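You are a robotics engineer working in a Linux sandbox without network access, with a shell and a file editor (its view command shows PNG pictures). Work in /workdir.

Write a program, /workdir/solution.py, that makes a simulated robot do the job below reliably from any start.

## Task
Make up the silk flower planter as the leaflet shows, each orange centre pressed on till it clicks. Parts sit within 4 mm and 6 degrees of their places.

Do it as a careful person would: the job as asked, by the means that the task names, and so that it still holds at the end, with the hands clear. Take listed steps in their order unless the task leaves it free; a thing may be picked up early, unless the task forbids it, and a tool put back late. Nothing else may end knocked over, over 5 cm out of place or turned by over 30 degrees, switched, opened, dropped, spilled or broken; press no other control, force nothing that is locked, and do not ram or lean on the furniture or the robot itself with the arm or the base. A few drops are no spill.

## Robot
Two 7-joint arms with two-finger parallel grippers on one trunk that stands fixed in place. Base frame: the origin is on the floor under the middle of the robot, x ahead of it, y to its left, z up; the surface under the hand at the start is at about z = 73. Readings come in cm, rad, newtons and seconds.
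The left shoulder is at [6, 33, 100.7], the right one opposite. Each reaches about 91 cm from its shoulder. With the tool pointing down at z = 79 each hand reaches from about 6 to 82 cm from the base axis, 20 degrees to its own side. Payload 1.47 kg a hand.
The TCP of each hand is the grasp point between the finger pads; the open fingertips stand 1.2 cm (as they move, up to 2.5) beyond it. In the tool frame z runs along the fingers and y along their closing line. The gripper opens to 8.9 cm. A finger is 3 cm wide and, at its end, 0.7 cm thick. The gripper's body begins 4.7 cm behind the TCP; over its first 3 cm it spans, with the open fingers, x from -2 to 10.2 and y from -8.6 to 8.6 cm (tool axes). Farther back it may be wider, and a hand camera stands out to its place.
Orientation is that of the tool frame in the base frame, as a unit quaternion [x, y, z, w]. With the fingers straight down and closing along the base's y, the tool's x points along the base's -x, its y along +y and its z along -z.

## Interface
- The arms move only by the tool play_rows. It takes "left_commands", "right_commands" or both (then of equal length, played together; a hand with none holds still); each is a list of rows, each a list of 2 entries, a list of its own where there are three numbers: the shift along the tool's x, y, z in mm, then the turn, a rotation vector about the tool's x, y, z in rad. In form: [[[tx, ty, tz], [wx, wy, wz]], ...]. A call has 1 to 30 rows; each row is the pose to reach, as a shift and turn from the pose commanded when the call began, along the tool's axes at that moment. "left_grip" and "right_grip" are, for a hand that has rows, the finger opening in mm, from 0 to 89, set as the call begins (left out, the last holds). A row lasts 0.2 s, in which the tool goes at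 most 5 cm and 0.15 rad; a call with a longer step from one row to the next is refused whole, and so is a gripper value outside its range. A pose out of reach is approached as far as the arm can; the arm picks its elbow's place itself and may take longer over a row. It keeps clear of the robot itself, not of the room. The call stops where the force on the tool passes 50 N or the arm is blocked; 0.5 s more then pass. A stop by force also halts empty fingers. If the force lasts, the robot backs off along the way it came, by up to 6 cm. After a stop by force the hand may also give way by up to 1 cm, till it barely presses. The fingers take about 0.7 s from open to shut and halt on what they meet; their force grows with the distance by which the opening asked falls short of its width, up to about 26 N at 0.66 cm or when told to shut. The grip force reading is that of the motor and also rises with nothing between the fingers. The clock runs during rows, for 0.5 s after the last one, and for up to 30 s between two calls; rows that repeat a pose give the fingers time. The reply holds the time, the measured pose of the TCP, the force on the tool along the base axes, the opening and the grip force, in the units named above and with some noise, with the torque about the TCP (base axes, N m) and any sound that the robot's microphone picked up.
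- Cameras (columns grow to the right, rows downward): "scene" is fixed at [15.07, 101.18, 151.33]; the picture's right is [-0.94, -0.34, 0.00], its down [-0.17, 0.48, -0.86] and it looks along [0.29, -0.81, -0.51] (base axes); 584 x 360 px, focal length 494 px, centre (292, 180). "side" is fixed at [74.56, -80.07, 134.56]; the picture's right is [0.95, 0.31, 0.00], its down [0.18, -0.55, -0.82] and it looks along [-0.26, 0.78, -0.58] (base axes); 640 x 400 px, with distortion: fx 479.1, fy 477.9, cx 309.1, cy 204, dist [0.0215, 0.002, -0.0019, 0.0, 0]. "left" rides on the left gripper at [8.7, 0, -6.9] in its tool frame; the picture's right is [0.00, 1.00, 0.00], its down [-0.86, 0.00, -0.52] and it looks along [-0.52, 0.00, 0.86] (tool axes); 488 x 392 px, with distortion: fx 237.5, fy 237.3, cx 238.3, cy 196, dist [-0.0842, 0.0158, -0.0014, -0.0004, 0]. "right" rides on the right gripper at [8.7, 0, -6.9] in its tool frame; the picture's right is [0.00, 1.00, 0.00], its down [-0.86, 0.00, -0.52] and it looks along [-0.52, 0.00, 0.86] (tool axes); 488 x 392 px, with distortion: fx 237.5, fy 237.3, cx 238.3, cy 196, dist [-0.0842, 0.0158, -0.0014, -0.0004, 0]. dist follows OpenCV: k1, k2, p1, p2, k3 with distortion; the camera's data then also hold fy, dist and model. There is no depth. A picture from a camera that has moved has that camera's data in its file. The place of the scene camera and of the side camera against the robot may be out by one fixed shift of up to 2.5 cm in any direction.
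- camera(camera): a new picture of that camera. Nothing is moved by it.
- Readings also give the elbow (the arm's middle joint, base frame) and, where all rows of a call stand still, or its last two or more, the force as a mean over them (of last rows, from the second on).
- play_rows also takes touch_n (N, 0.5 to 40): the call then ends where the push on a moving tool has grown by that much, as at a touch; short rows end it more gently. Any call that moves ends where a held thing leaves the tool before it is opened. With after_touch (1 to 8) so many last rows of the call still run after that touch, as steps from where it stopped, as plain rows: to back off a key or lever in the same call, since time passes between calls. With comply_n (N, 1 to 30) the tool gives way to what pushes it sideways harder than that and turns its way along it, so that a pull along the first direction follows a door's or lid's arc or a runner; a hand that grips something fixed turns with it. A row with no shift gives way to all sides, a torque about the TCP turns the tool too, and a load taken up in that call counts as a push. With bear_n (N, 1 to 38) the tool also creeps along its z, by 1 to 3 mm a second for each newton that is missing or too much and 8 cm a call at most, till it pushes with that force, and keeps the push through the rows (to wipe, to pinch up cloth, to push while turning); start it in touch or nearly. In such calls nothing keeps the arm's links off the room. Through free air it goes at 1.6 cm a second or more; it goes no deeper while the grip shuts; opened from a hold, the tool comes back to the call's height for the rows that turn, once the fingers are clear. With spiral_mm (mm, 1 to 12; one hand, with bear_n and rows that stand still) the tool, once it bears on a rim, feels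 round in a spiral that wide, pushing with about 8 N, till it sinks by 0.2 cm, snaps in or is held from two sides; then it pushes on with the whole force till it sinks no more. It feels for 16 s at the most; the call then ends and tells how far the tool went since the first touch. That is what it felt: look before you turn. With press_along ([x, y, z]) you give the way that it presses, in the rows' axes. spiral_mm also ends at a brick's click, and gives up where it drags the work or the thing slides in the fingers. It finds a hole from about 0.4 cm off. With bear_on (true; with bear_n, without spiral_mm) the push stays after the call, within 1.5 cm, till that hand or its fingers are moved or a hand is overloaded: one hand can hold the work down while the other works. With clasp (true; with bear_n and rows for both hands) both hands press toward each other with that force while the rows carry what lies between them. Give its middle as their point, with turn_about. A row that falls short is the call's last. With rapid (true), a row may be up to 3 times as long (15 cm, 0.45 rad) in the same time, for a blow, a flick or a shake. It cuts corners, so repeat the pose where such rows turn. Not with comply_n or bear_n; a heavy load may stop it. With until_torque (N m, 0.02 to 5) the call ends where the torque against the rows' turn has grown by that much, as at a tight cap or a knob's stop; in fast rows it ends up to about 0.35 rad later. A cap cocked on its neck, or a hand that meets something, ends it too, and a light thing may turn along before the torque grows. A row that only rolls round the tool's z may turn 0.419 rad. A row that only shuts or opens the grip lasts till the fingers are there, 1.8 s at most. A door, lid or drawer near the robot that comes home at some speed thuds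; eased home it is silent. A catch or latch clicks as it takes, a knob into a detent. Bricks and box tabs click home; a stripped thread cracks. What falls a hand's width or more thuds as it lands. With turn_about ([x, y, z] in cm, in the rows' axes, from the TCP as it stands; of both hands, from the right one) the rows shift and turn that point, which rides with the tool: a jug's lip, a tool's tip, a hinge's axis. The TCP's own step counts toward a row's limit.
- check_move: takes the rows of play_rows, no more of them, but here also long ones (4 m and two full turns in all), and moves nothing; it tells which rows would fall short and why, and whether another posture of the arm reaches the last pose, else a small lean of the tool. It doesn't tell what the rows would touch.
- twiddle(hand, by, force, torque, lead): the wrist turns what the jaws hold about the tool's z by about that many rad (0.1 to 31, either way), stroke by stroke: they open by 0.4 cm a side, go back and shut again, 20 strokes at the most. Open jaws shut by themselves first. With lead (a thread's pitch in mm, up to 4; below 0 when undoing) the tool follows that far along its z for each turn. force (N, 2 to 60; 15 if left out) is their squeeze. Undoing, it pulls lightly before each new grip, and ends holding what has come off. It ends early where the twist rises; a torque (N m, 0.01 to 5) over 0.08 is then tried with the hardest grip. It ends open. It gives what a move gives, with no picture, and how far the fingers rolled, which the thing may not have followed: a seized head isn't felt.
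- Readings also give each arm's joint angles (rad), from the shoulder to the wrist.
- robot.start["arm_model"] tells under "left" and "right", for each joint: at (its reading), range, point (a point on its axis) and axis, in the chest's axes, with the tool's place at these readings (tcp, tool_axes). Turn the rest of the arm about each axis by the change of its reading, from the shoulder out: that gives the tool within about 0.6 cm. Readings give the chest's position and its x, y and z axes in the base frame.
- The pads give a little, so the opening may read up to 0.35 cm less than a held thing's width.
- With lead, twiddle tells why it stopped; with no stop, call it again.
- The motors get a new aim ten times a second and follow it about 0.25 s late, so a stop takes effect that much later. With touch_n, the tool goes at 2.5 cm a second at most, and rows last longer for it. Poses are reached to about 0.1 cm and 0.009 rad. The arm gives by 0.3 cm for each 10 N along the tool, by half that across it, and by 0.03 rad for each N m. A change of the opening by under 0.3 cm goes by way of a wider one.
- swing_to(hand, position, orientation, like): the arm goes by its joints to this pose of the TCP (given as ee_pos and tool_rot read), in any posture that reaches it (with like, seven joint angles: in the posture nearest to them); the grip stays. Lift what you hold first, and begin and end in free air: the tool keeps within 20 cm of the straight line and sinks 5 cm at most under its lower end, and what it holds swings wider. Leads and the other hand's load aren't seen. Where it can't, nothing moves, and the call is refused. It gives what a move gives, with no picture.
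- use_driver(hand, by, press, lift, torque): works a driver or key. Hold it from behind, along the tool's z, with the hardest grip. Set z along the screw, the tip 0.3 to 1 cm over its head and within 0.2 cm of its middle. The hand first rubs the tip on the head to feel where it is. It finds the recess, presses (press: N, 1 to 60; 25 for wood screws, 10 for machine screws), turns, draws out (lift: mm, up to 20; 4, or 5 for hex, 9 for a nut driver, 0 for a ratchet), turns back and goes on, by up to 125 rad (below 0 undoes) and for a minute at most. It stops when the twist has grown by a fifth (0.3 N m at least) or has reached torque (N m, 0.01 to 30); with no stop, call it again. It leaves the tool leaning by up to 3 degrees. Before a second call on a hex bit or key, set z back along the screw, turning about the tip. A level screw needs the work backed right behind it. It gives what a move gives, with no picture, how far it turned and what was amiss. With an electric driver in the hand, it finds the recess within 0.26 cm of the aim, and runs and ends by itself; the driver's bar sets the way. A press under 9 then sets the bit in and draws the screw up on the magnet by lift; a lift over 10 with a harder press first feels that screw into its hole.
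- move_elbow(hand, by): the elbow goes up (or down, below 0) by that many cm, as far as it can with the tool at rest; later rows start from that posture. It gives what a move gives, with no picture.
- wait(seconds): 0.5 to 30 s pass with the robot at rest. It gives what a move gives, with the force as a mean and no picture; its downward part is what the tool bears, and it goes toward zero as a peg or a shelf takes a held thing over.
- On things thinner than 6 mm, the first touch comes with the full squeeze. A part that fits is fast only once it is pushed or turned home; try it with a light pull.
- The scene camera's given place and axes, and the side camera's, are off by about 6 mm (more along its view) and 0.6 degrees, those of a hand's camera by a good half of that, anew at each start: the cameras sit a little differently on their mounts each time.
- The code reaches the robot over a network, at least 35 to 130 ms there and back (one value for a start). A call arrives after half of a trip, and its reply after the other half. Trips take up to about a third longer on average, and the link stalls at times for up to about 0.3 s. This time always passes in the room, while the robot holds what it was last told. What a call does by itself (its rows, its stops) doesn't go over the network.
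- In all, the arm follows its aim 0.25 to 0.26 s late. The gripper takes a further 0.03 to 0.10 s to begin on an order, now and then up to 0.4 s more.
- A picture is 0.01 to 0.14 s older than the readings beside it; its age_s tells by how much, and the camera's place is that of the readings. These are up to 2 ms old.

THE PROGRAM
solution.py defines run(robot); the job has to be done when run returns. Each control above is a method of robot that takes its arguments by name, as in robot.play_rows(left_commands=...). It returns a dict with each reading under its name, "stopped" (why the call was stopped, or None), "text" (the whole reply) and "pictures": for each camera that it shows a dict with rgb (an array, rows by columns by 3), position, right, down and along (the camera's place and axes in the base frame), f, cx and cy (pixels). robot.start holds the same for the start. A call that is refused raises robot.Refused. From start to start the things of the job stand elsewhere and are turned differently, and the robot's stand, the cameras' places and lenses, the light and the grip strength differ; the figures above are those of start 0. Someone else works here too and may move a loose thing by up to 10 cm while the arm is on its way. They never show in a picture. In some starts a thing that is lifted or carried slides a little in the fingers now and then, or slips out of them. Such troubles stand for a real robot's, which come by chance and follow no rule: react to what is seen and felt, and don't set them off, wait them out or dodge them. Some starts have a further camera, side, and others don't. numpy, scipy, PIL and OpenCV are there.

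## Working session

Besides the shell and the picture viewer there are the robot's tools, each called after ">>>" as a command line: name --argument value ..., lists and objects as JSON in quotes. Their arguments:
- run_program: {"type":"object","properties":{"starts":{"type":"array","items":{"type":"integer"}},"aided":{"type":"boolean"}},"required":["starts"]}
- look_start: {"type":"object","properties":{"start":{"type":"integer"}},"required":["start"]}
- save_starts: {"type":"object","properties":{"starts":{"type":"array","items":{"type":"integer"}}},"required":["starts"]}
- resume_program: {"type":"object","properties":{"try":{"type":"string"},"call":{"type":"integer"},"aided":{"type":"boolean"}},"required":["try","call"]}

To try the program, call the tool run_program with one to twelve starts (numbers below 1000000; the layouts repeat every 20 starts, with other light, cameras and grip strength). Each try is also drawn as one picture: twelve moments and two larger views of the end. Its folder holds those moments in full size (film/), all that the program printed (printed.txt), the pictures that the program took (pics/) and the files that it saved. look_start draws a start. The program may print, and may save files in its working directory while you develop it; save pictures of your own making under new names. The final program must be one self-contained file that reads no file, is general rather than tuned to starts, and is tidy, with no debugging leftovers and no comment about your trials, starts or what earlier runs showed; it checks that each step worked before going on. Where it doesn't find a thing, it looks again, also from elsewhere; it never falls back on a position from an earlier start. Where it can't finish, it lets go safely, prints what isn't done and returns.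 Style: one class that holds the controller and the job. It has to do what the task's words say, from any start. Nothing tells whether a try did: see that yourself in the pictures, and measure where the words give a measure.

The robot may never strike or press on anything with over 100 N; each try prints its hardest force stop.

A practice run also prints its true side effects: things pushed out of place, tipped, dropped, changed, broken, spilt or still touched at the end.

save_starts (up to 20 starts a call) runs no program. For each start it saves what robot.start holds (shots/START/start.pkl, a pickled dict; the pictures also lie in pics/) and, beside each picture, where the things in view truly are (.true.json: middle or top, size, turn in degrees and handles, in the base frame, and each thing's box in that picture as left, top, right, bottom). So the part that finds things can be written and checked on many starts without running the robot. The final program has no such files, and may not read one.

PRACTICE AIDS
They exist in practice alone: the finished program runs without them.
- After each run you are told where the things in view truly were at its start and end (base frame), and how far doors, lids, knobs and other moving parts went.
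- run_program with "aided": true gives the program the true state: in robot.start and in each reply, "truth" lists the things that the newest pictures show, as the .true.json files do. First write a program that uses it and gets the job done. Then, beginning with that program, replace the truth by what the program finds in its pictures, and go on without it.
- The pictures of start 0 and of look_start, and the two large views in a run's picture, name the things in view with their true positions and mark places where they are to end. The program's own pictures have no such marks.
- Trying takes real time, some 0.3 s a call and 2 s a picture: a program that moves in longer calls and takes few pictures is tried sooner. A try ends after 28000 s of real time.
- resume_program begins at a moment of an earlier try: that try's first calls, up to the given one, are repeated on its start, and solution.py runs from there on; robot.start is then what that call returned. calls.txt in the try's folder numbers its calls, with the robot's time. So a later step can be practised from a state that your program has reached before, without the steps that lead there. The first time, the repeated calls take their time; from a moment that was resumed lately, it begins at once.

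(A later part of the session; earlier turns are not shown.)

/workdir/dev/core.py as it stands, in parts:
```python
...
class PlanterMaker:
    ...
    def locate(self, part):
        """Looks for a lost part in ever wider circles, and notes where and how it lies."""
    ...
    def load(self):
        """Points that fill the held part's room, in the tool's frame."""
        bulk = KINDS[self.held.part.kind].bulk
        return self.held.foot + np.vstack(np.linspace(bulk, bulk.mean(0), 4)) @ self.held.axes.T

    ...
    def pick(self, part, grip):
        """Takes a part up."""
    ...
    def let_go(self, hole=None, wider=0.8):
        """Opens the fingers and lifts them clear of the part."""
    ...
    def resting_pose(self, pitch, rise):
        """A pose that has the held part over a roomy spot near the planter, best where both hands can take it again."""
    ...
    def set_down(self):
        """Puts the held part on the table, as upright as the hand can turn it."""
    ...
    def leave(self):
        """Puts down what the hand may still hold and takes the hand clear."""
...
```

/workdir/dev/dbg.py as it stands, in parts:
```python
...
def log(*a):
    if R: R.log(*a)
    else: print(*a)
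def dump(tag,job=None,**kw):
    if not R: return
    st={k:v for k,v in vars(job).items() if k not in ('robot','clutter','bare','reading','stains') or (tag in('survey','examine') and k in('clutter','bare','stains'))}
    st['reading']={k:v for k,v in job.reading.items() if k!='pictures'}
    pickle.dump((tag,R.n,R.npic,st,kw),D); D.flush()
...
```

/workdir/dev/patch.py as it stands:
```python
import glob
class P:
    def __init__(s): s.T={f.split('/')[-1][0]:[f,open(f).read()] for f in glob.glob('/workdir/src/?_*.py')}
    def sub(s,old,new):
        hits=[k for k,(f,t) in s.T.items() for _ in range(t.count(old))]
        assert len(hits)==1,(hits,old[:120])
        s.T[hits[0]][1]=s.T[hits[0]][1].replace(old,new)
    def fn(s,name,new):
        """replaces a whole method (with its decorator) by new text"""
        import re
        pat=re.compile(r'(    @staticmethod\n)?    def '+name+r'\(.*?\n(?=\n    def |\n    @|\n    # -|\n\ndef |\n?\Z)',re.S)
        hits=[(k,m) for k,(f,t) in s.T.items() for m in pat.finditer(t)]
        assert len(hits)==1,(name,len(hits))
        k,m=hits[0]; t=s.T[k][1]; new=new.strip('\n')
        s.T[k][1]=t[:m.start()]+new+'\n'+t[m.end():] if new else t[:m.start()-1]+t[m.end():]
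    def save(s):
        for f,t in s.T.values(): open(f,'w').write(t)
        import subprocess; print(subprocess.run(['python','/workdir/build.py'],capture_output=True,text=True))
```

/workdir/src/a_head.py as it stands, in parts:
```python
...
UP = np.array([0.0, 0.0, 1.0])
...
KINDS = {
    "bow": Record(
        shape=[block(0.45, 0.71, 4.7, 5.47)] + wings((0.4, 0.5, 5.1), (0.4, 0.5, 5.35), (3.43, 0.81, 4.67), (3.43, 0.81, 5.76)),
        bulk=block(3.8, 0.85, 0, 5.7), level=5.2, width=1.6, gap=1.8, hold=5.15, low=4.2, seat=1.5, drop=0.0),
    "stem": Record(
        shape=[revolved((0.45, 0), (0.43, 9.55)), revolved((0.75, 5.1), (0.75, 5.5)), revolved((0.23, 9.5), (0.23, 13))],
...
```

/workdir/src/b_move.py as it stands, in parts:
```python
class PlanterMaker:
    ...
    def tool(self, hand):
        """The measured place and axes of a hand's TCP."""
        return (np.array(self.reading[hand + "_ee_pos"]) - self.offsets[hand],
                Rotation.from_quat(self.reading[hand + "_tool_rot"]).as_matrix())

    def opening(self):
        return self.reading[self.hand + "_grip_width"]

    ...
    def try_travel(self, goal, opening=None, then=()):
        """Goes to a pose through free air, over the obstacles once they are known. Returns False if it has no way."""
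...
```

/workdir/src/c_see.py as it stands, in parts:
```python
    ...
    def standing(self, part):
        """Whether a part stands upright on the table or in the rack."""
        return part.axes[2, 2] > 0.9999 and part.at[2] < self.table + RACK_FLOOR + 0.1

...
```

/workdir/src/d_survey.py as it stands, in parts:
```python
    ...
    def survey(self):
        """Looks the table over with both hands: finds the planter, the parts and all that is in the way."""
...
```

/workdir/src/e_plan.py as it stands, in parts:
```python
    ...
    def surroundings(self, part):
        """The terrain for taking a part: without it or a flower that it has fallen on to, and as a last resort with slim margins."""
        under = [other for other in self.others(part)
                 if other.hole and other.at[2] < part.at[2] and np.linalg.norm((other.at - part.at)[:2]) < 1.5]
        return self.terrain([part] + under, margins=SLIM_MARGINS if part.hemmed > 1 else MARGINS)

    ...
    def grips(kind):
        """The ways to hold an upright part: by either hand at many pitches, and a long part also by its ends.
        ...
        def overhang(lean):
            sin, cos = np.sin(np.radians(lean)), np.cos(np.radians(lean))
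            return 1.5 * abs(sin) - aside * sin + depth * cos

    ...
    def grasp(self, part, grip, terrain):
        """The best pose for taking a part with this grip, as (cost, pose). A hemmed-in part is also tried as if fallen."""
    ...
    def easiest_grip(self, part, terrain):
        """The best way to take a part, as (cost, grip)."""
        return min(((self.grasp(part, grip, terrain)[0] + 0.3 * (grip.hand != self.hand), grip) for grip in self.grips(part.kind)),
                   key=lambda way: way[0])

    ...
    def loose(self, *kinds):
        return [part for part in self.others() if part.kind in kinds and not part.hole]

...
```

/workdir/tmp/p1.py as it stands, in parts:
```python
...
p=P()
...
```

View /workdir/tmp/a.png

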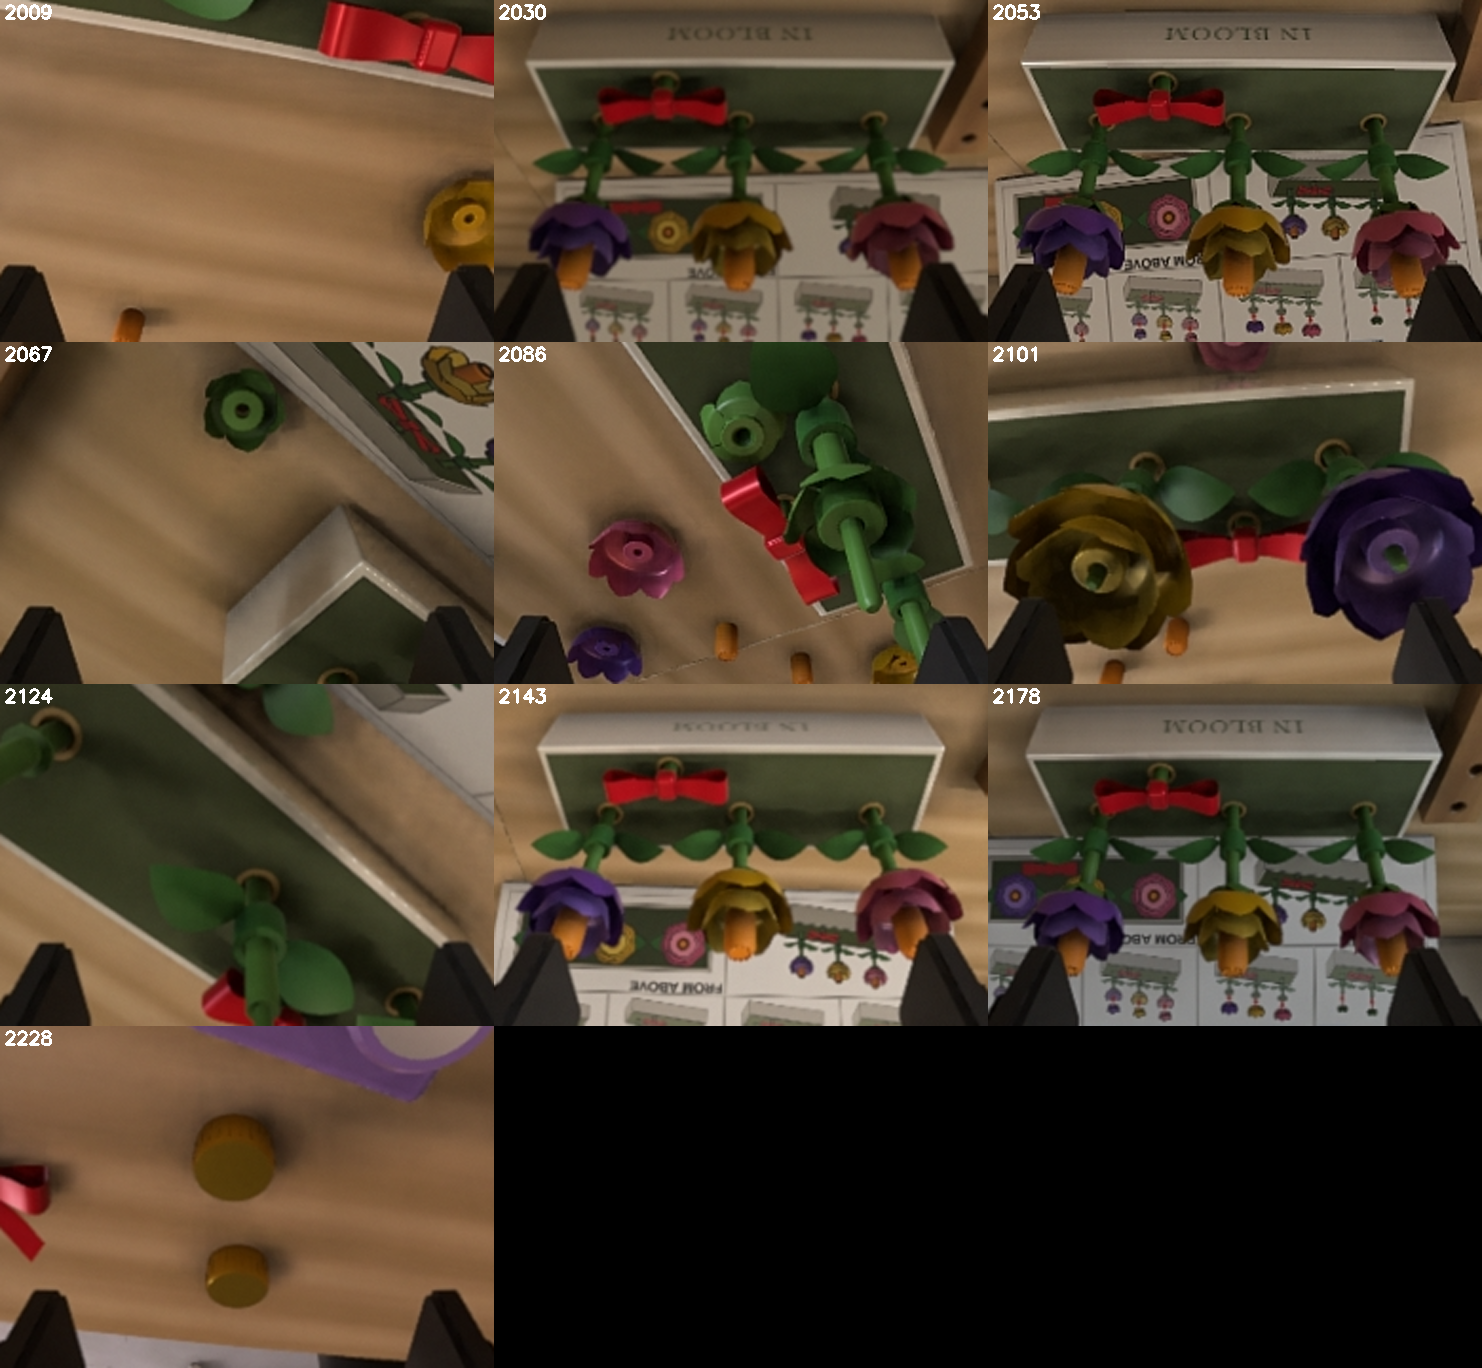

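```bash
cd /workdir && cat > tmp/t73.py <<'EOF'
import glob,re,collections
rows=[]
for f in sorted(glob.glob('runs/0[23][0-9]_start*/log.txt')):
    L=open(f).read().split('\n'); name=f.split('/')[1]
    last={}
    for i,l in enumerate(L):
        m=re.match(r"  FOUND (\w+) \[\s*([-\d.]+)\s+([-\d.]+)\s+([-\d.]+)\s*\] tilt (\d+)",l)
        if m: last[m[1]]=(float(m[2]),float(m[3]),float(m[4]),int(m[5]))
        m=re.match(r"PLAN (\w+) \S+ \[\s*([-\d.]+)\s+([-\d.]+)\s+([-\d.]+)\s*\] (\w+) (\S+) (\S+)",l)
        if m and m[1] in last and abs(float(m[2])-last[m[1]][0])<0.11 and abs(float(m[3])-last[m[1]][1])<0.11 and last[m[1]][3]>5:
            out=[];pitch=None;w=None;nxt=None
            for k in range(i+1,min(i+120,len(L))):
                x=L[k]
                if x.startswith('PLAN'): break
                g=re.match(r"  grasp \[(.*?)\] (\S+)",x)
                if g: pitch=g[1].split()[4]
                if x.startswith('MISHAP'): out.append(x[11:45]); 
                if 'BAD GRASP' in x: out.append(x.strip())
                g=re.match(r"  set down \[(.*?)\] part pitch (\S+)",x)
                if g: out=[o for o in out if not o.startswith('sd')]+['sd'+g[1].split()[4]+'/'+g[2]]
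                g=re.match(r"  FOUND (\w+) .*? tilt (\d+)",x)
                if g: out.append('->'+g[2]); break
            out=[o for o in out if 'no way' not in o]
            rows.append((m[1],last[m[1]][3],name[:3]+'_'+name[9:],last[m[1]][:3],m[7],pitch,out[:4]))
for r in sorted(rows):
    if r[0] in('calyx','leaf') and r[2]>'022': print(*r)
print(collections.Counter(r[0] for r in rows))
EOF
python tmp/t73.py | cut -c1-170
```

```text
calyx 21 033_2214 (36.2, -6.8, 74.0) 0 0. ['green calyx is not where it was', '->70']
calyx 59 033_2214 (37.2, 4.6, 74.4) 0 -15. ['green calyx is not where it was', '->21']
calyx 68 033_2214 (36.7, -6.4, 74.5) 0 -15. ['green calyx is not where it was', '->59']
calyx 70 035_2101 (63.5, 12.8, 74.2) 0 -15. ['sd-67./-85', '->0']
calyx 180 026_1492 (41.5, 22.3, 73.8) 0 -56. ['sd46./124', '->0']
calyx 180 035_2178 (50.6, -7.9, 73.8) 0 25. ['left arm was stopped on its way', 'left arm was stopped on its way', 'sd-67./-155', '->0']
calyx 180 035_2228 (36.0, 5.3, 73.8) 0 -56. ['BAD GRASP True 2.16', 'green calyx could not be gripped', 'green calyx was not found']
leaf 8 025_1409 (57.7, 16.0, 73.2) 0 -45. ['sd-52.9/-53', '->0']
leaf 16 035_2178 (59.6, 7.8, 75.8) 0 7. ['sd-8.9/-9', '->0']
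leaf 43 034_2214 (53.3, 11.9, 75.0) 0 -45. ['sd-2.3/-2', '->0']
leaf 72 034_2009 (66.7, 16.6, 73.9) 90 -35. ['BAD GRASP True 7.19', 'green leaf could not be gripped', '->0']
leaf 72 034_2009 (66.9, 16.5, 73.9) 90 -45. ['BAD GRASP True 7.14', 'green leaf could not be gripped', '->72']
leaf 72 034_2009 (67.2, 16.5, 73.9) 90 -45. ['BAD GRASP True 7.14', 'green leaf could not be gripped', '->72']
leaf 72 034_2009 (67.4, 16.5, 73.9) 90 -45. ['BAD GRASP True 7.15', 'green leaf could not be gripped', '->72']
leaf 72 034_2009 (68.2, 24.7, 73.9) 90 -7. ['green leaf is not where it was', '->72']
leaf 72 035_2030 (39.5, 0.2, 74.0) 90 7. ['sd-65./-65', '->0']
leaf 90 035_2030 (52.3, 7.7, 76.3) 0 0. ['sd-0./0', '->72']
leaf 158 034_2199 (67.2, 15.0, 75.5) 0 0. ['left arm was stopped on its way', 'sd-67./-158', '->0']
leaf 180 034_2086 (46.3, 27.0, 74.2) 90 -56. ['BAD GRASP True 7.19', 'green leaf could not be gripped', '->180']
leaf 180 034_2086 (46.4, 27.0, 74.2) 90 -45. ['BAD GRASP True 7.2', 'green leaf could not be gripped', '->180']
leaf 180 034_2086 (46.4, 27.0, 74.2) 90 -45. ['BAD GRASP True 7.21', 'green leaf could not be gripped', '->180']
leaf 180 034_2086 (46.4, 27.0, 74.2) 90 -45. ['BAD GRASP True 7.22', 'green leaf could not be gripped', '->180']
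leaf 180 034_2086 (46.5, 27.1, 74.2) 90 -45. ['BAD GRASP True 7.19', 'green leaf could not be gripped']
leaf 180 034_2086 (46.5, 27.1, 74.2) 90 -45. ['BAD GRASP True 7.2', 'green leaf could not be gripped', '->180']
leaf 180 034_2143 (38.4, 13.0, 74.2) 90 25. ['BAD GRASP True 7.18', 'green leaf could not be gripped', '->180']
leaf 180 034_2143 (38.4, 13.0, 74.2) 90 25. ['BAD GRASP True 7.21', 'green leaf could not be gripped', '->180']
leaf 180 034_2143 (38.4, 13.0, 74.2) 90 25. ['BAD GRASP True 7.21', 'green leaf could not be gripped', '->180']
leaf 180 034_2143 (38.4, 13.0, 74.2) 90 25. ['BAD GRASP True 7.22', 'green leaf could not be gripped']
leaf 180 034_2143 (38.4, 13.0, 74.2) 90 25. ['BAD GRASP True 7.22', 'green leaf could not be gripped', '->180']
leaf 180 034_2143 (38.4, 13.0, 74.2) 90 25. ['BAD GRASP True 7.23', 'green leaf could not be gripped', '->180']
leaf 180 034_2143 (46.6, 9.5, 74.2) 0 25. ['sd-67./-155', '->180']
Counter({'leaf': 29, 'bow': 16, 'centre': 7, 'calyx': 7, 'large': 5, 'small': 3, 'stem': 2})
```

```bash
cd /workdir && cat > tmp/t74.py <<'EOF'
import glob,re
n=0
for f in sorted(glob.glob('runs/0[0-9][0-9]_start*/log.txt')):
    L=open(f).read().split('\n'); name=f.split('/')[1]; n+=1
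    plan=None
    for i,l in enumerate(L):
        if l.startswith('PLAN'): plan=l
        if 'slipped out' in l and l.startswith('MISHAP') and not any(x.startswith('SABOTAGE') for x in L[max(i-8,0):i]):
            fo=next((x for x in L[i:] if x.startswith('  FOUND')),'')
            prev=[x for x in L[max(0,i-12):i] if x.startswith('  #')][-2:]
            print(name,plan[5:60] if plan else None,'|',re.sub(r'None.*TRUE.*tilt','..',fo[8:])[:60],'|',[re.sub(r' F .*? w',' w',p[2:])[:60] for p in prev][-1])
print(n)
EOF
python tmp/t74.py | cut -c1-220
```

```text
016_start487 leaf ['yellow'] [41.3 36.  73. ] left -8 0 | leaf [57.6  3.6 73. ] tilt 0 ..', 74) | #244 t419 l n3 [57.36, 6.71, 86.37] w 0.0   
016_start487 leaf ['purple'] [48.1 14.9 73. ] left 0 0 | leaf [47.3 12.8 73.9] tilt 71 ..', 72) | #340 t590 l n6 [48.37, 14.68, 78.65] w 0.02   
016_start487 leaf [] [47.3 12.8 73.9] left 0 90 | leaf [46.  15.2 73. ] tilt 0 ..', 0) | #365 t632 l n6 [46.53, 11.76, 77.53] w 1.77  stopped in row 
018_start507 calyx ['yellow'] [51.3 33.3 72.9] left 8 0 | calyx [50.9 29.5 73.8] tilt 180 ..', 180) | #370 t638 l n3 [56.77, 20.23, 84.98] w 0.0   
021_start1029 leaf [] [81.5 25.2 73. ] left -45 38 | leaf [84.5 19.7 73. ] tilt 0 ..', 0) | #270 t503 l n6 [77.64, 25.22, 77.24] w 0.0  stopped in row 4
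021_start865 leaf ['yellow'] [77.8 24.9 73. ] left -16 0 | leaf [77.8 25.4 73. ] tilt 0 ..', 0) | #355 t604 l n3 [74.99, 20.47, 87.97] w 0.01   
025_start1409 bow ['bow'] [46.6 -4.9 73.3] left 0 90 | bow [56.4 -1.7 78.1] tilt 85 None 0.71 TRUE None | #175 t286 l n18 [54.99, -5.25, 81.57] w 5.89 {'touch_n': 5} 
025_start1433 leaf ['yellow'] [43.  32.6 72.9] left 0 0 | leaf [43.3 32.3 72.9] tilt 0 ..', 0) | #210 t358 l n6 [42.93, 32.63, 78.64] w 0.7   
026_start1448 centre ['purple'] [49.4 -0.1 73.1] right 0 0 | centre [ 66.8 -19.3  86. ] tilt 32 None 0.63 TRUE None | #676 t1020 r n3 [66.06, -19.22, 90.92] w 0.39 {'right_grip':
026_start1492 calyx ['yellow'] [35.4 24.4 72.9] left 0 0 | calyx [41.5 22.3 73.8] tilt 180 ..', 180) | #329 t572 l n3 [47.15, 12.72, 86.48] w 2.12   
027_start1549 leaf [] [81.5 25.2 72.9] left -38 38 | leaf [81.1 19.6 74.3] tilt 170 ..', 170) | #292 t579 l n3 [66.21, 23.53, 81.79] w 2.11   
033_start2086 leaf [] [64.8 25.5 73. ] left -45 12 | leaf [64.7 25.5 73. ] tilt 0 ..', 0) | #325 t562 l n6 [65.03, 29.09, 78.91] w 2.13  stopped in row 
034_start2009 leaf ['pink'] [67.5 25.2 73. ] left 0 0 | leaf [68.2 24.7 73.9] tilt 72 ..', 72) | #406 t692 l n6 [67.55, 24.72, 78.72] w 0.63   
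034_start2228 centre ['purple'] [ 43.5 -23.6  73. ] right 0 0 |  | #653 t1003 r n3 [65.37, -18.92, 90.83] w 0.42 {'right_grip':
035_start2030 leaf ['yellow'] [46.4 18.1 73. ] right 0 0 | leaf [52.3  7.7 76.3] tilt 90 ..', 90) | #198 t316 r n3 [53.38, 4.51, 87.33] w 0.78   
035_start2067 leaf [] [63.3 35.9 73. ] left 16 90 | leaf [48.1 14.9 73. ] tilt 0 ..', 0) | #236 t389 l n16 [48.29, 14.92, 76.25] w 7.19   
140
```

```bash
cd /workdir && cat build.py; sed -n 1,29p dev/dbg.py | cut -c1-220
```

```text
import sys,glob
src=''.join(open(f).read() for f in sorted(glob.glob('/workdir/src/?_*.py')))
dev=src.replace('import cv2\n',"import sys; sys.path.insert(0, '/workdir/dev')\nfrom dbg import log, dump, truth, debug, sabotage, fake_move, nearest, final\nimport cv2\n",1)
final=''.join(l for l in src.splitlines(True) if not l.rstrip().endswith('#D'))
while '\n\n\n    def' in final: final=final.replace('\n\n\n    def','\n\n    def')
open('/workdir/dev/core.py','w').write(dev)
out=final if 'final' in sys.argv else dev
compile(out,'s','exec'); open('/workdir/solution.py','w').write(out); print(len(final.splitlines()),'lines')
import pickle, copy, numpy as np
from rec import Rec
np.set_printoptions(suppress=True, linewidth=200)
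R=None; D=None
def debug(robot):
    global R,D
    R=Rec(robot); D=open('dump.pkl','wb'); return R
def log(*a):
    if R: R.log(*a)
    else: print(*a)
def dump(tag,job=None,**kw):
    if not R: return
    st={k:v for k,v in vars(job).items() if k not in ('robot','clutter','bare','reading','stains') or (tag in('survey','examine') and k in('clutter','bare','stains'))}
    st['reading']={k:v for k,v in job.reading.items() if k!='pictures'}
    pickle.dump((tag,R.n,R.npic,st,kw),D); D.flush()
def truth(job,hole):
    T=R.last_truth
    if not T: return
    h=job.hole(hole)
    log('  TRUE',[(t['name'].replace('flower ','')[:10],np.round(np.array(t['centre'][:2])-h[:2],1).tolist(),round(t['foot_top_z'][0]-73,1),t['yaw'],t['tilt']) for t in T if np.linalg.norm(np.array(t['centre'][:2])-h[:2]
def nearest(job,part):
    T=(R and R.last_truth) or []; key={'large':'large '+part.colour,'small':'small '+part.colour}.get(part.kind,part.kind)
    T=[t for t in T if key in t['name']]
    if not T: return None
    c=part.at+part.axes[:,2]*(6.5 if part.kind=='stem' else 0.6)
    t=min(T,key=lambda t:np.linalg.norm(np.array(t['centre'][:2])-c[:2]))
    yaw=round((t['yaw']-job.planter.yaw)%180-90,1)
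    return (np.round(np.array(t['centre'][:2])-c[:2],1).tolist(),round(t['foot_top_z'][0]-73,1),'yaw',yaw,'tilt',t['tilt'])
import os,json
```

```bash
cd /workdir && sed -i 's/nearest, final\\n/nearest, final, drill\\n/' build.py && cat >> dev/dbg.py <<'EOF'

def drill(job):
    """practice only: tips a part over in the open again and again, and lets the program stand it up"""
    cfg=json.load(open('/workdir/dev/cfg.json'))
    if not R or not cfg.get('drill'): return False
    core=__import__('core'); job.survey(); dump('survey',job=job)
    rng=np.random.default_rng(int(1000*abs(job.planter.at[0])))
    for n in range(cfg['n']):
        kind,turn=cfg['drill'][n%len(cfg['drill'])]
        part=None
        try:
            ways=[(job.grasp(p,g,T)[0]+3*rng.random(),p,g) for p in job.loose(kind) if job.standing(p) for T in [job.surroundings(p)]
                  for g in job.grips(kind) if g.pitch==31 and not g.wing and g.turn==turn]
            cost,part,g=min(ways,key=lambda w:w[0],default=(np.inf,None,None))
            if not np.isfinite(cost): log('DRILL none',kind); continue
            job.pick(part,g)
            for pitch in ([-78,-72,-72,-67,-67,-67] if not turn or rng.random()<0.4 else [-45,-45,-40]):
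                pose=job.resting_pose(pitch,0.5)
                if pose is not None and job.try_travel(pose): break
            job.let_go(wider=2.0); part.lost=True
        except (RuntimeError,job.robot.Refused) as m: log('DRILL setup failed',m)
        if part is None: continue
        log('DRILL START',kind,turn); fails=0
        for _ in range(16):
            try:
                if job.held: job.set_down()
                elif part.lost: job.locate(part)
                elif job.standing(part): log('DRILL OK',kind); break
                else:
                    cost,g=job.easiest_grip(part,job.surroundings(part))
                    if not np.isfinite(cost): log('DRILL NO GRIP',kind); break
                    log('PLAN',part.kind,[],part.at.round(1),g.hand,g.pitch,g.turn); dump('drill',job=job,part=part)
                    job.pick(part,g)
            except (RuntimeError,job.robot.Refused) as m:
                log('MISHAP',m)
                if 'not found' in str(m): log('DRILL LOST',kind); job.parts.remove(part) if False else None; job.parts=[p for p in job.parts if p is not part]; break
        else: log('DRILL GAVE UP',kind)
        if job.held: job.leave()
        job.shunned={h:[] for h in core.SIDE}
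    job.leave()
    return True
EOF
cat > tmp/p2.py <<'EOF'
import sys; sys.path.insert(0,'/workdir/dev')
from patch import P
p=P()
p.sub('''        heart = np.maximum(part.at + np.outer(hold, axis), [-np.inf, -np.inf, floor + 0.5])
''','''        heart = part.at + np.outer(hold, axis)
        lowest = floor + 0.1 + overhang(pitch)
        able = (askew < 0.45) & (lowest < np.maximum(heart[:, 2], floor + 0.5)) & (not tips_down)
        heart[:, 2] = np.maximum(heart[:, 2], lowest)
''')
p.sub('''        able = (askew < 0.45) & (heart[:, 2] - overhang(pitch) > floor + 0.12) & (not tips_down)
''','')
p.sub('''        steps = list(KINDS)
''','''        steps = list(KINDS)
        if drill(self): return  #D
''')
p.sub('''        at, axes = self.tool(self.hand)
        foot = (part.at - at) @ axes
''','''        log('  gripped', self.opening())  #D
        at, axes = self.tool(self.hand)
        foot = (part.at - at) @ axes
''')
p.save()
EOF
python tmp/p2.py; echo '{"p":{},"each":1,"tilt":[0,25],"move":0,"drill":[["calyx",0],["leaf",0],["leaf",90]],"n":9}' > dev/cfg.json; python dev/lint.py
```

```text
CompletedProcess(args=['python', '/workdir/build.py'], returncode=0, stdout='1664 lines\n', stderr='')
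undefined self. set() unused methods set()
undefined names set() unused set()
long lines []
```

>>> run_program --starts '[2053,2143,2178,2228,2199]' --aided true

```text
start 2053: the program ran to its end; ended at 919 s after 511 calls; force stops 0; side effects: none; picture: runs/036_start2053/film.png
truly, at the start (base frame, cm): flower planter middle [53.1, 7.1, 75.4], turned -100.0 degrees; flower stem middle [47.4, 24.0, 80.0], turned -90.0 degrees; leaf pair middle [42.9, 32.5, 73.7], turned -101.0 degrees; flower calyx middle [24.9, 12.4, 73.5], turned -147.0 degrees; large pink petal cup middle [32.1, -7.2, 74.0], turned -76.0 degrees; small pink petal cup middle [35.5, 1.6, 74.0], turned -152.0 degrees; flower stem middle [51.2, 24.0, 80.0], turned -90.0 degrees; leaf pair middle [54.0, 31.4, 73.7], turned 175.0 degrees; flower calyx middle [34.0, 21.0, 73.5], turned -47.0 degrees; large yellow petal cup middle [40.9, 16.8, 74.0], turned -1.0 degrees; small yellow petal cup middle [26.1, 0.9, 74.0], turned -80.0 degrees; flower stem middle [55.0, 24.0, 80.0], turned -90.0 degrees; leaf pair middle [70.5, 29.9, 73.7], turned 139.0 degrees; flower calyx middle [32.5, 34.3, 73.5], turned 65.0 degrees; large purple petal cup middle [54.4, -12.9, 74.0], turned 69.0 degrees; small purple petal cup middle [28.1, -21.5, 74.0], turned 102.0 degrees
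truly, at the end (base frame, cm): flower planter middle [53.1, 7.1, 75.4], turned -100.0 degrees; flower stem middle [47.4, 24.0, 80.0], turned -90.0 degrees; leaf pair middle [42.9, 32.5, 73.7], turned -101.0 degrees; flower calyx middle [52.7, -29.6, 73.5], turned -91.0 degrees; small pink petal cup middle [35.5, 1.6, 74.0], turned -152.0 degrees; flower stem middle [51.2, 24.0, 80.0], turned -90.0 degrees; leaf pair middle [54.0, 31.4, 73.7], turned 175.0 degrees; flower calyx middle [34.0, 21.0, 73.5], turned -47.0 degrees; large yellow petal cup middle [41.0, 6.1, 74.0], turned -4.0 degrees; small yellow petal cup middle [26.2, 4.9, 74.0], turned -84.0 degrees; flower stem middle [55.0, 24.0, 80.0], turned -90.0 degrees; leaf pair middle [36.5, 8.4, 73.9], turned 5.0 degrees; flower calyx middle [32.5, 34.3, 73.5], turned 65.0 degrees; large purple petal cup middle [54.4, -12.9, 74.0], turned 69.0 degrees; bow pick middle [23.9, 27.0, 76.0], turned -96.0 degrees; flower centre middle [35.5, 10.5, 74.2], turned 157.0 degrees

start 2143: the program crashed; ended at 204 s after 167 calls; force stops 0; side effects: none; picture: runs/036_start2143/film.png
truly, at the start (base frame, cm): flower planter middle [55.2, 9.6, 75.4], turned -88.0 degrees; flower stem middle [46.4, 30.9, 80.0], turned -97.0 degrees; leaf pair middle [48.4, 40.1, 73.7], turned -114.0 degrees; flower calyx middle [40.1, 20.7, 73.5], turned 124.0 degrees; large pink petal cup middle [45.3, -19.7, 74.0], turned -45.0 degrees; small pink petal cup middle [33.7, 7.8, 74.0], turned 5.0 degrees; flower stem middle [50.1, 30.5, 80.0], turned -97.0 degrees; leaf pair middle [37.6, 40.7, 73.7], turned 59.0 degrees; flower calyx middle [46.2, 3.7, 73.5], turned -154.0 degrees; large yellow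 petal cup middle [37.1, -1.0, 74.0], turned -47.0 degrees; small yellow petal cup middle [39.9, 8.6, 74.0], turned 79.0 degrees; flower stem middle [53.9, 30.0, 80.0], turned -97.0 degrees; leaf pair middle [41.7, 15.0, 73.7], turned -180.0 degrees; flower calyx middle [64.0, 12.8, 73.5], turned -126.0 degrees; large purple petal cup middle [55.7, -18.4, 74.0], turned -161.0 degrees; small purple petal cup middle [33.5, -15.0, 74.0], turned -157.0 degrees
truly, at the end (base frame, cm): flower planter middle [55.2, 9.6, 75.4], turned -88.0 degrees; flower stem middle [46.4, 30.9, 80.0], turned -97.0 degrees; leaf pair middle [48.4, 40.1, 73.7], turned -114.0 degrees; flower calyx middle [40.1, 20.7, 73.5], turned 124.0 degrees; large pink petal cup middle [45.3, -19.7, 74.0], turned -45.0 degrees; small pink petal cup middle [33.7, 7.8, 74.0], turned 5.0 degrees; flower stem middle [50.1, 30.5, 80.0], turned -97.0 degrees; leaf pair middle [37.6, 40.7, 73.7], turned 59.0 degrees; flower calyx middle [35.6, 20.3, 73.5], turned -124.0 degrees; large yellow petal cup middle [37.1, -1.0, 74.0], turned -47.0 degrees; small yellow petal cup middle [39.9, 8.6, 74.0], turned 79.0 degrees; flower stem middle [53.9, 30.0, 80.0], turned -97.0 degrees; leaf pair middle [41.7, 15.0, 73.7], turned -180.0 degrees; flower calyx middle [64.0, 12.8, 73.5], turned -126.0 degrees; large purple petal cup middle [55.7, -18.4, 74.0], turned -161.0 degrees; small purple petal cup middle [33.5, -15.0, 74.0], turned -157.0 degrees
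Traceback (most recent call last):
  File "solution.py", line 1707, in run
    PlanterMaker(robot).make_up()
    ~~~~~~~~~~~~~~~~~~~~~~~~~~~^^
  File "solution.py", line 1690, in make_up
    if drill(self): return  #D
       ~~~~~^^^^^^
  File "/workdir/dev/dbg.py", line 113, in drill
    job.leave()
    ~~~~~~~~~^^
  File "solution.py", line 1686, in leave
    self.park()
    ~~~~~~~~~^^
  File "solution.py", line 349, in park
    if not self.try_travel(REST[hand], FULL_OPENING):
           ~~~~~~~~~~~~~~~^^^^^^^^^^^^^^^^^^^^^^^^^^
  File "solution.py", line 312, in try_travel
    if not self.play(poses, opening):
           ~~~~~~~~~^^^^^^^^^^^^^^^^
  File "solution.py", line 240, in play
    self.reading = self.robot.play_rows(**order)
                   ~~~~~~~~~~~~~~~~~~~~^^^^^^^^^
  File "/workdir/dev/rec.py", line 12, in call
    r=fn(**kw); s.n+=1
Refused: row 1 steps farther than a row can; nothing moved

start 2178: the program ran to its end; ended at 1106 s after 686 calls; force stops 0; side effects: none; picture: runs/036_start2178/film.png
truly, at the start (base frame, cm): flower planter middle [63.8, -7.9, 75.4], turned -90.0 degrees; flower stem middle [59.1, 8.9, 80.0], turned -88.0 degrees; leaf pair middle [57.5, 19.6, 73.7], turned -60.0 degrees; flower calyx middle [85.3, 17.2, 73.5], turned 106.0 degrees; large pink petal cup middle [60.6, -28.6, 74.0], turned -1.0 degrees; small pink petal cup middle [49.5, -12.3, 74.0], turned 180.0 degrees; flower stem middle [62.9, 9.0, 80.0], turned -88.0 degrees; leaf pair middle [52.5, -5.2, 73.7], turned 143.0 degrees; flower calyx middle [41.6, 15.3, 73.5], turned -67.0 degrees; large yellow petal cup middle [36.9, -33.4, 74.0], turned -165.0 degrees; small yellow petal cup middle [39.2, -3.9, 74.0],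 turned -128.0 degrees; flower stem middle [66.7, 9.1, 80.0], turned -88.0 degrees; leaf pair middle [68.3, 14.5, 73.7], turned -2.0 degrees; flower calyx middle [36.7, -15.6, 73.5], turned -107.0 degrees; large purple petal cup middle [49.3, -33.9, 74.0], turned -84.0 degrees; small purple petal cup middle [64.4, -36.3, 74.0], turned -39.0 degrees
truly, at the end (base frame, cm): flower planter middle [63.8, -7.9, 75.4], turned -90.0 degrees; flower stem middle [59.1, 8.9, 80.0], turned -88.0 degrees; leaf pair middle [57.5, 19.6, 73.7], turned -60.0 degrees; flower calyx middle [85.3, 17.2, 73.5], turned 106.0 degrees; large pink petal cup middle [60.6, -28.6, 74.0], turned -1.0 degrees; small pink petal cup middle [54.8, -16.0, 74.0], turned -179.0 degrees; flower stem middle [62.9, 9.0, 80.0], turned -88.0 degrees; leaf pair middle [43.0, 17.3, 73.7], turned -155.0 degrees; flower calyx middle [50.9, -3.0, 73.5], turned 102.0 degrees; large yellow petal cup middle [36.9, -33.4, 74.0], turned -165.0 degrees; small yellow petal cup middle [39.2, -3.9, 74.0], turned -128.0 degrees; flower stem middle [66.7, 9.1, 80.0], turned -88.0 degrees; leaf pair middle [68.3, 14.5, 73.7], turned -2.0 degrees; flower calyx middle [35.5, -2.4, 73.5], turned 33.0 degrees; large purple petal cup middle [49.3, -33.9, 74.0], turned -84.0 degrees; small purple petal cup middle [64.4, -36.3, 74.0], turned -39.0 degrees

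start 2228: the program ran to its end; ended at 1458 s after 806 calls; force stops 0; side effects: none; picture: runs/036_start2228/film.png
truly, at the start (base frame, cm): flower planter middle [65.1, -10.0, 75.4], turned -92.0 degrees; flower stem middle [63.5, 8.6, 80.0], turned -97.0 degrees; leaf pair middle [75.5, 19.7, 73.7], turned 170.0 degrees; flower calyx middle [39.4, -17.6, 73.5], turned -145.0 degrees; large pink petal cup middle [72.3, -39.7, 74.0], turned -1.0 degrees; small pink petal cup middle [45.0, -37.3, 74.0], turned -97.0 degrees; flower stem middle [67.2, 8.1, 80.0], turned -97.0 degrees; leaf pair middle [46.3, 22.6, 73.7], turned -16.0 degrees; flower calyx middle [42.0, -7.9, 73.5], turned 137.0 degrees; large yellow petal cup middle [62.5, -29.9, 74.0], turned -66.0 degrees; small yellow petal cup middle [52.6, -17.2, 74.0], turned 25.0 degrees; flower stem middle [71.0, 7.6, 80.0], turned -97.0 degrees; leaf pair middle [51.9, -3.9, 73.7], turned 123.0 degrees; flower calyx middle [44.3, 0.3, 73.5], turned 61.0 degrees; large purple petal cup middle [72.1, -30.2, 74.0], turned 132.0 degrees; small purple petal cup middle [50.2, -29.7, 74.0], turned -6.0 degrees
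truly, at the end (base frame, cm): flower planter middle [65.1, -10.0, 75.4], turned -92.0 degrees; flower stem middle [63.5, 8.6, 80.0], turned -97.0 degrees; leaf pair middle [75.5, 19.7, 73.7], turned 170.0 degrees; flower calyx middle [40.3, 14.7, 73.5], turned 142.0 degrees; large pink petal cup middle [72.3, -39.7, 74.0], turned -1.0 degrees; small pink petal cup middle [45.0, -37.3, 74.0], turned -97.0 degrees; flower stem middle [67.2, 8.1, 80.0], turned -97.0 degrees; leaf pair middle [46.3, 22.7, 73.7], turned -17.0 degrees; flower calyx middle [42.0, -7.9, 73.5], turned 137.0 degrees; large yellow petal cup middle [62.5, -29.9, 74.0], turned -66.0 degrees; small yellow petal cup middle [52.6, -17.2, 74.0], turned 25.0 degrees; flower stem middle [71.0, 7.6, 80.0], turned -97.0 degrees; leaf pair middle [45.0, 5.9, 73.7], turned 110.0 degrees; flower calyx middle [57.1, 4.1, 73.5], turned -78.0 degrees; large purple petal cup middle [72.1, -30.2, 74.0], turned 132.0 degrees; small purple petal cup middle [50.2, -29.7, 74.0], turned -6.0 degrees

start 2199: the program ran to its end; ended at 1240 s after 670 calls; force stops 0; side effects: none; picture: runs/036_start2199/film.png
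truly, at the start (base frame, cm): flower planter middle [59.5, 2.3, 75.4], turned -90.0 degrees; flower stem middle [57.4, 19.0, 80.0], turned -90.0 degrees; leaf pair middle [74.5, 29.7, 73.7], turned -133.0 degrees; flower calyx middle [68.7, 12.5, 73.5], turned -13.0 degrees; large pink petal cup middle [55.4, -19.9, 74.0], turned -96.0 degrees; small pink petal cup middle [50.0, -6.1, 74.0], turned 81.0 degrees; flower stem middle [61.2, 19.0, 80.0], turned -90.0 degrees; leaf pair middle [42.1, 32.8, 73.7], turned -16.0 degrees; flower calyx middle [35.6, 18.7, 73.5], turned -33.0 degrees; large yellow petal cup middle [44.9, -19.4, 74.0], turned -107.0 degrees; small yellow petal cup middle [49.1, 0.9, 74.0], turned 113.0 degrees; flower stem middle [65.0, 19.0, 80.0], turned -90.0 degrees; leaf pair middle [67.1, 29.0, 73.7], turned -80.0 degrees; flower calyx middle [46.5, 25.0, 73.5], turned -24.0 degrees; large purple petal cup middle [41.3, -9.5, 74.0], turned 82.0 degrees; small purple petal cup middle [72.2, -31.8, 74.0], turned 52.0 degrees
truly, at the end (base frame, cm): flower planter middle [59.5, 2.3, 75.4], turned -90.0 degrees; flower stem middle [57.7, 18.8, 80.0], turned -91.0 degrees; leaf pair middle [74.5, 29.7, 73.7], turned -133.0 degrees; flower calyx middle [68.7, 12.5, 73.5], turned -13.0 degrees; large pink petal cup middle [55.4, -19.9, 74.0], turned -96.0 degrees; small pink petal cup middle [50.0, -6.1, 74.0], turned 81.0 degrees; flower stem middle [61.2, 19.0, 80.0], turned -90.0 degrees; leaf pair middle [45.9, 8.3, 73.7], turned 71.0 degrees; flower calyx middle [35.6, 18.7, 73.5], turned -33.0 degrees; large yellow petal cup middle [44.9, -19.4, 74.0], turned -107.0 degrees; small yellow petal cup middle [49.1, 0.9, 74.0], turned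 113.0 degrees; flower stem middle [65.0, 19.0, 80.0], turned -90.0 degrees; leaf pair middle [67.1, 29.0, 73.7], turned -80.0 degrees; flower calyx middle [33.1, 0.5, 73.5], turned -50.0 degrees; large purple petal cup middle [41.3, -9.5, 74.0], turned 82.0 degrees; small purple petal cup middle [72.2, -31.8, 74.0], turned 52.0 degrees
```

```bash
cd /workdir && grep -n -m1 -B12 -A3 "steps farther" runs/036_start2143/log.txt | cut -c1-330; for s in 2053 2143 2178 2228 2199; do echo "== $s"; grep -E "DRILL|FOUND|MISHAP|BAD GRASP|  grasp|gripped|set down" runs/036_start$s/log.txt | grep -v "steps farther" | python -c "
import sys,re
out=[];on=False
for l in sys.stdin:
    l=l.strip()
    if l.startswith('DRILL START'): on=True; out.append('\n'+l[12:]+':'); continue
    if l.startswith('DRILL'): on=False; out.append(('\n' if 'setup' in l or 'none' in l else '')+l[6:60]); continue
    if not on: continue
    if l.startswith('FOUND'): out.append('t'+re.search(r'tilt (\d+)',l)[1]+'('+l.split()[-1])
    elif l.startswith('grasp'): out.append('g'+l.split('[')[1].split()[4])
    elif l.startswith('gripped'): out.append('w'+l.split()[1])
    elif l.startswith('set down'): out.append('sd'+l.split('[')[1].split()[4]+'/'+re.search(r'pitch (\S+)',l)[1])
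    elif 'no way' in l: out.append('NW')
    elif 'could not be gripped' in l: pass
    else: out.append('['+l.replace('MISHAP the ','')[:34]+']')
print(' '.join(out))"; done
```

```text
83-  #114 t171 r n3 [45.86, 3.83, 76.15] F [0.2, -1.0, 3.0] w 3.24 {'right_grip': 21.5}  
84-  gripped 3.24
85-  #115 t173 r n6 [45.77, 3.86, 79.02] F [0.0, 0.3, 0.3] w 3.24   
86-  #116 check right hand would fall short: row 13 (row 13: the arm would meet the robot's body; short by 0.5 cm and 0.0 rad; another posture of the arm reaches the last pose)
87-  NO WAY right [ 46.   4.  79. -20.  31.   0.] [  30.   15.   78. -130.  -78.    0.] 7
88-  #118 t187 r n20 [35.59, 11.14, 79.6] F [0.3, 0.7, 0.5] w 3.24   
89-  #119 t192 r n12 [29.06, 15.69, 77.07] F [-0.8, 0.0, -0.5] w 3.24   
90-  #120 t193 r n3 [29.06, 15.69, 77.07] F [-0.1, -0.8, 0.0] w 5.23 {'right_grip': 52.400000000000006}  
91-  #121 t195 r n8 [29.11, 15.52, 82.73] F [-0.2, 0.1, 0.3] w 5.23   
92-DRILL START calyx 0
93-  #123 t197 r n20 [35.77, 29.68, 85.75] F [0.2, 0.5, 0.4] w 8.85 {'right_grip': 89.0}  
94-  #124 t199 r n16 [23.74, 21.56, 74.87] F [0.1, 0.2, 1.4] w 8.85 {'right_grip': 89.0}  
95:MISHAP row 1 steps farther than a row can; nothing moved
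96-MISHAP row 1 steps farther than a row can; nothing moved
97-MISHAP row 1 steps farther than a row can; nothing moved
98-MISHAP row 1 steps farther than a row can; nothing moved
== 2053

calyx 0: t0(0) OK calyx 
leaf 0: t180(180) g-56. w1.71 sd46./124 t0(0) OK leaf 
setup failed the left arm was stopped on its way 
leaf 90: sd31./31 OK leaf 
calyx 0: t0(0) OK calyx 
setup failed the right arm has no way to [ 41. -17.  7 
leaf 0: OK leaf 
setup failed the left arm was stopped on its way 
leaf 90: sd31./31 OK leaf 
calyx 0: t0(0) OK calyx 
leaf 0: t180(180) g-45. w1.68 sd46./135 NW sd46./135 NW sd46./135 NW sd46./135 NW sd46./135 NW sd46./135 NW sd46./135 NW sd46./135 NW sd46./135 NW sd46./135 NW sd46./135 NW sd46./135 t27(26) g-7. [BAD GRASP False 8.88] GAVE UP leaf 
none leaf
== 2143

calyx 0: GAVE UP calyx 
leaf 0: OK leaf 
none leaf 
calyx 0: OK calyx 
leaf 0: OK leaf 
none leaf 
calyx 0: OK calyx 
leaf 0: OK leaf 
none leaf
== 2178

calyx 0: t0(0) OK calyx 
leaf 0: t180(180) g35. w1.7 sd-67./-145 t0(0) OK leaf 
leaf 90: t0(0) OK leaf 
setup failed the right arm was stopped on its way 
calyx 0: sd31./31 OK calyx 
leaf 0: t180(180) g-45. w1.69 sd46./135 t72(72) g7. w8.36 sd-65./-65 t0(0) OK leaf 
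leaf 90: t180(180) g35. w1.65 sd-67./-145 NW sd-67./-145 NW sd-67./-145 t0(0) OK leaf 
calyx 0: t0(0) OK calyx 
setup failed the green leaf slipped out of the fingers 
leaf 0: t0(0) OK leaf 
leaf 90: t0(0) OK leaf
== 2228

setup failed the green calyx is not where it was 
calyx 0: t0(0) OK calyx 
leaf 0: t180(180) g25. w1.69 sd-67./-155 t0(0) OK leaf 
leaf 90: t180(180) g35. w1.67 sd-67./-145 t0(0) OK leaf 
calyx 0: t180(180) g-45. w2.97 sd46./135 t0(0) OK calyx 
leaf 0: t180(180) g35. w1.7 sd-67./-145 t0(0) OK leaf 
leaf 90: t72(72) g0. w8.35 sd-67./-72 t0(0) OK leaf 
setup failed the right arm was stopped on its way 
calyx 0: sd31./31 NW sd31./31 NW sd31./31 NW sd31./31 NW sd31./31 NW sd31./31 NW sd31./31 NW sd31./31 NW sd31./31 NW sd31./31 NW sd31./31 NW sd31./31 NW sd31./31 NW sd31./31 NW sd31./31 NW sd31./31 NW GAVE UP calyx 
leaf 0: t180(180) g-45. w1.68 sd46./135 t72(72) g7. w8.36 sd-65./-65 t0(0) OK leaf 
setup failed the left arm was stopped on its way 
leaf 90: sd31./31 OK leaf
== 2199

calyx 0: t180(180) g35. w2.99 sd-67./-145 NW sd-67./-145 NW sd-67./-145 t0(0) OK calyx 
none leaf 
leaf 90: t72(72) g7. w8.38 sd-65./-65 t0(0) OK leaf 
calyx 0: t0(0) OK calyx 
leaf 0: t180(180) g25. w1.69 sd-67./-155 t72(72) g7. w8.34 sd-65./-65 t0(0) OK leaf 
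none leaf 
calyx 0: t0(0) OK calyx 
leaf 0: t180(180) g-56. w1.7 sd46./124 t0(0) OK leaf 
leaf 90: t72(72) g-45. w8.34 sd27./27 t0(0) OK leaf
```

```bash
cd /workdir && ls runs/036_start2143; cat dev/rec.py | cut -c1-260; sed -n 120,127p runs/036_start2143/calls.txt | cut -c1-400
```

```text
calls.txt
dump.pkl
film
film.png
log.txt
pics
printed.txt
rec.pkl
solution.py
"""development only: records calls and pictures"""
import cv2, pickle, time, numpy as np
class Rec:
    def __init__(s, robot):
        s.r=robot; s.start=robot.start; s.Refused=robot.Refused
        s.f=open('log.txt','w'); s.p=open('rec.pkl','wb'); s.n=0; s.t0=time.time(); s.npic=0; s.last_truth=None
    def log(s,*a):
        print(*a,file=s.f,flush=True)
    def __getattr__(s,name):
        fn=getattr(s.r,name)
        def call(**kw):
            r=fn(**kw); s.n+=1
            if name=='camera':
                s.log(f'  #{s.n} pic{s.npic} {kw["camera"]}'); s.npic+=1; s.last_truth=r.get('truth')
            elif name=='check_move':
                if 'every row' not in r['text']: s.log(f'  #{s.n} check',r['text'][:300])
            else:
                hs=[h for h in('left','right') if h+'_commands' in kw or kw.get('hand')==h]
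                for h in hs:
                    o={k:v for k,v in kw.items() if 'commands' not in k}
                    s.log(f'  #{s.n} t{r["time"]:.0f} {name if name!="play_rows" else ""}{h[0]} n{len(kw.get(h+"_commands",[]))}',r[h+'_ee_pos'],'F',r[h+'_ft_force'],'w',r[h+'_grip_width'],o or '',(r['stopped'] or '').replace("the commanded pose now lies on th
            o={k:v for k,v in r.items() if k!='text' or name=='check_move'}
            if o.get('pictures'): o['pictures']={k:{**p,'rgb':cv2.imencode('.jpg',p['rgb'],[cv2.IMWRITE_JPEG_QUALITY,99,cv2.IMWRITE_JPEG_SAMPLING_FACTOR,cv2.IMWRITE_JPEG_SAMPLING_FACTOR_444])[1]} for k,p in o['pictures'].items()}
            pickle.dump((s.n,name,kw,o),s.p); s.p.flush()
            return r
        return call
def load(run):
    out=[]
    with open(run+'/rec.pkl','rb') as f:
        while True:
            try:
                out.append(pickle.load(f))
                for p in (out[-1][3].get('pictures') or {}).values():
                    if p['rgb'].ndim<3: p['rgb']=cv2.imdecode(p['rgb'],1)
            except EOFError: return out
120 192.9 s play_rows
121 195.0 s play_rows
122 195.2 s check_move
123 196.7 s play_rows
124 199.1 s play_rows
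125 199.3 s check_move
126 199.5 s check_move
127 199.7 s check_move
```

```bash
cd /workdir && cat > tmp/t75.py <<'EOF'
import sys,pickle,glob; sys.path.insert(0,'/workdir/dev')
import numpy as np
from scipy.spatial.transform import Rotation as Ro
np.set_printoptions(suppress=True,precision=2,linewidth=200)
def load(run):
    with open(run+'/rec.pkl','rb') as f:
        while True:
            try: yield pickle.load(f)
            except EOFError: return
stats=[]
for run in sorted(glob.glob('runs/03[456]_start*')):
    prev=None
    for n,name,kw,o in load(run):
        if name=='play_rows' and prev is not None:
            h='left' if 'left_commands' in kw else 'right'; rows=kw[h+'_commands']
            R0=Ro.from_quat(prev[h+'_tool_rot']); p=np.array(prev[h+'_ee_pos'])+R0.apply(rows[-1][0])/10; R1=R0*Ro.from_rotvec(rows[-1][1])
            dp=np.linalg.norm(p-o[h+'_ee_pos']); dr=(R1.inv()*Ro.from_quat(o[h+'_tool_rot'])).magnitude()
            if not o['stopped']:
                stats.append((dp,dr,len(rows)))
                if dp>1.3 or dr>0.06: print(run[5:],n,h,len(rows),round(dp,2),round(dr,2),np.array(o[h+'_joint angles']),{k:v for k,v in o.items() if k in('note','short','fell_short')})
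        if 'left_ee_pos' in o: prev=o
s=np.array(stats); big=s[s[:,2]>=20]
print(len(big),np.percentile(big[:,0],[50,90,99]),np.percentile(big[:,1],[50,90,99])*57.3); print([k for k in prev])
EOF
python tmp/t75.py | tail -50
```

```text
035_start2178 484 left 7 4.02 0.46 [-0.88 -1.02  2.1   2.3   2.62 -0.13 -1.09] {}
035_start2178 491 left 6 5.54 0.17 [-1.93 -1.6   1.59  1.9   1.68  2.71 -3.06] {}
036_start2053 263 left 4 2.24 0.02 [ 1.94  1.21 -0.58  1.9   1.36 -0.81  0.03] {}
036_start2143 123 right 20 59.64 1.36 [ 0.56  1.1   1.07  1.77 -2.35  1.55  2.13] {}
036_start2143 124 right 16 13.94 0.41 [ 0.53  1.11  1.08  2.11 -2.23  1.54  2.04] {}
036_start2228 797 left 13 1.94 0.09 [-0.6   2.05  1.13  2.59 -0.37 -1.65 -1.75] {}
973 [0.12 0.27 0.5 ] [0.3  0.49 0.7 ]
['stopped', 'time', 'left_ee_pos', 'left_tool_rot', 'left_ft_force', 'left_moment', 'left_grip_width', 'left_gripper_force', 'left_joint angles', 'left_elbow', 'right_ee_pos', 'right_tool_rot', 'right_ft_force', 'right_moment', 'right_grip_width', 'right_gripper_force', 'right_joint angles', 'right_elbow', "left joints allow a turn about the tool's z of", 'chest position', 'chest axes', 'hardest press of base, trunk or arm so far', 'stops so far', 'truth', 'pictures']
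```

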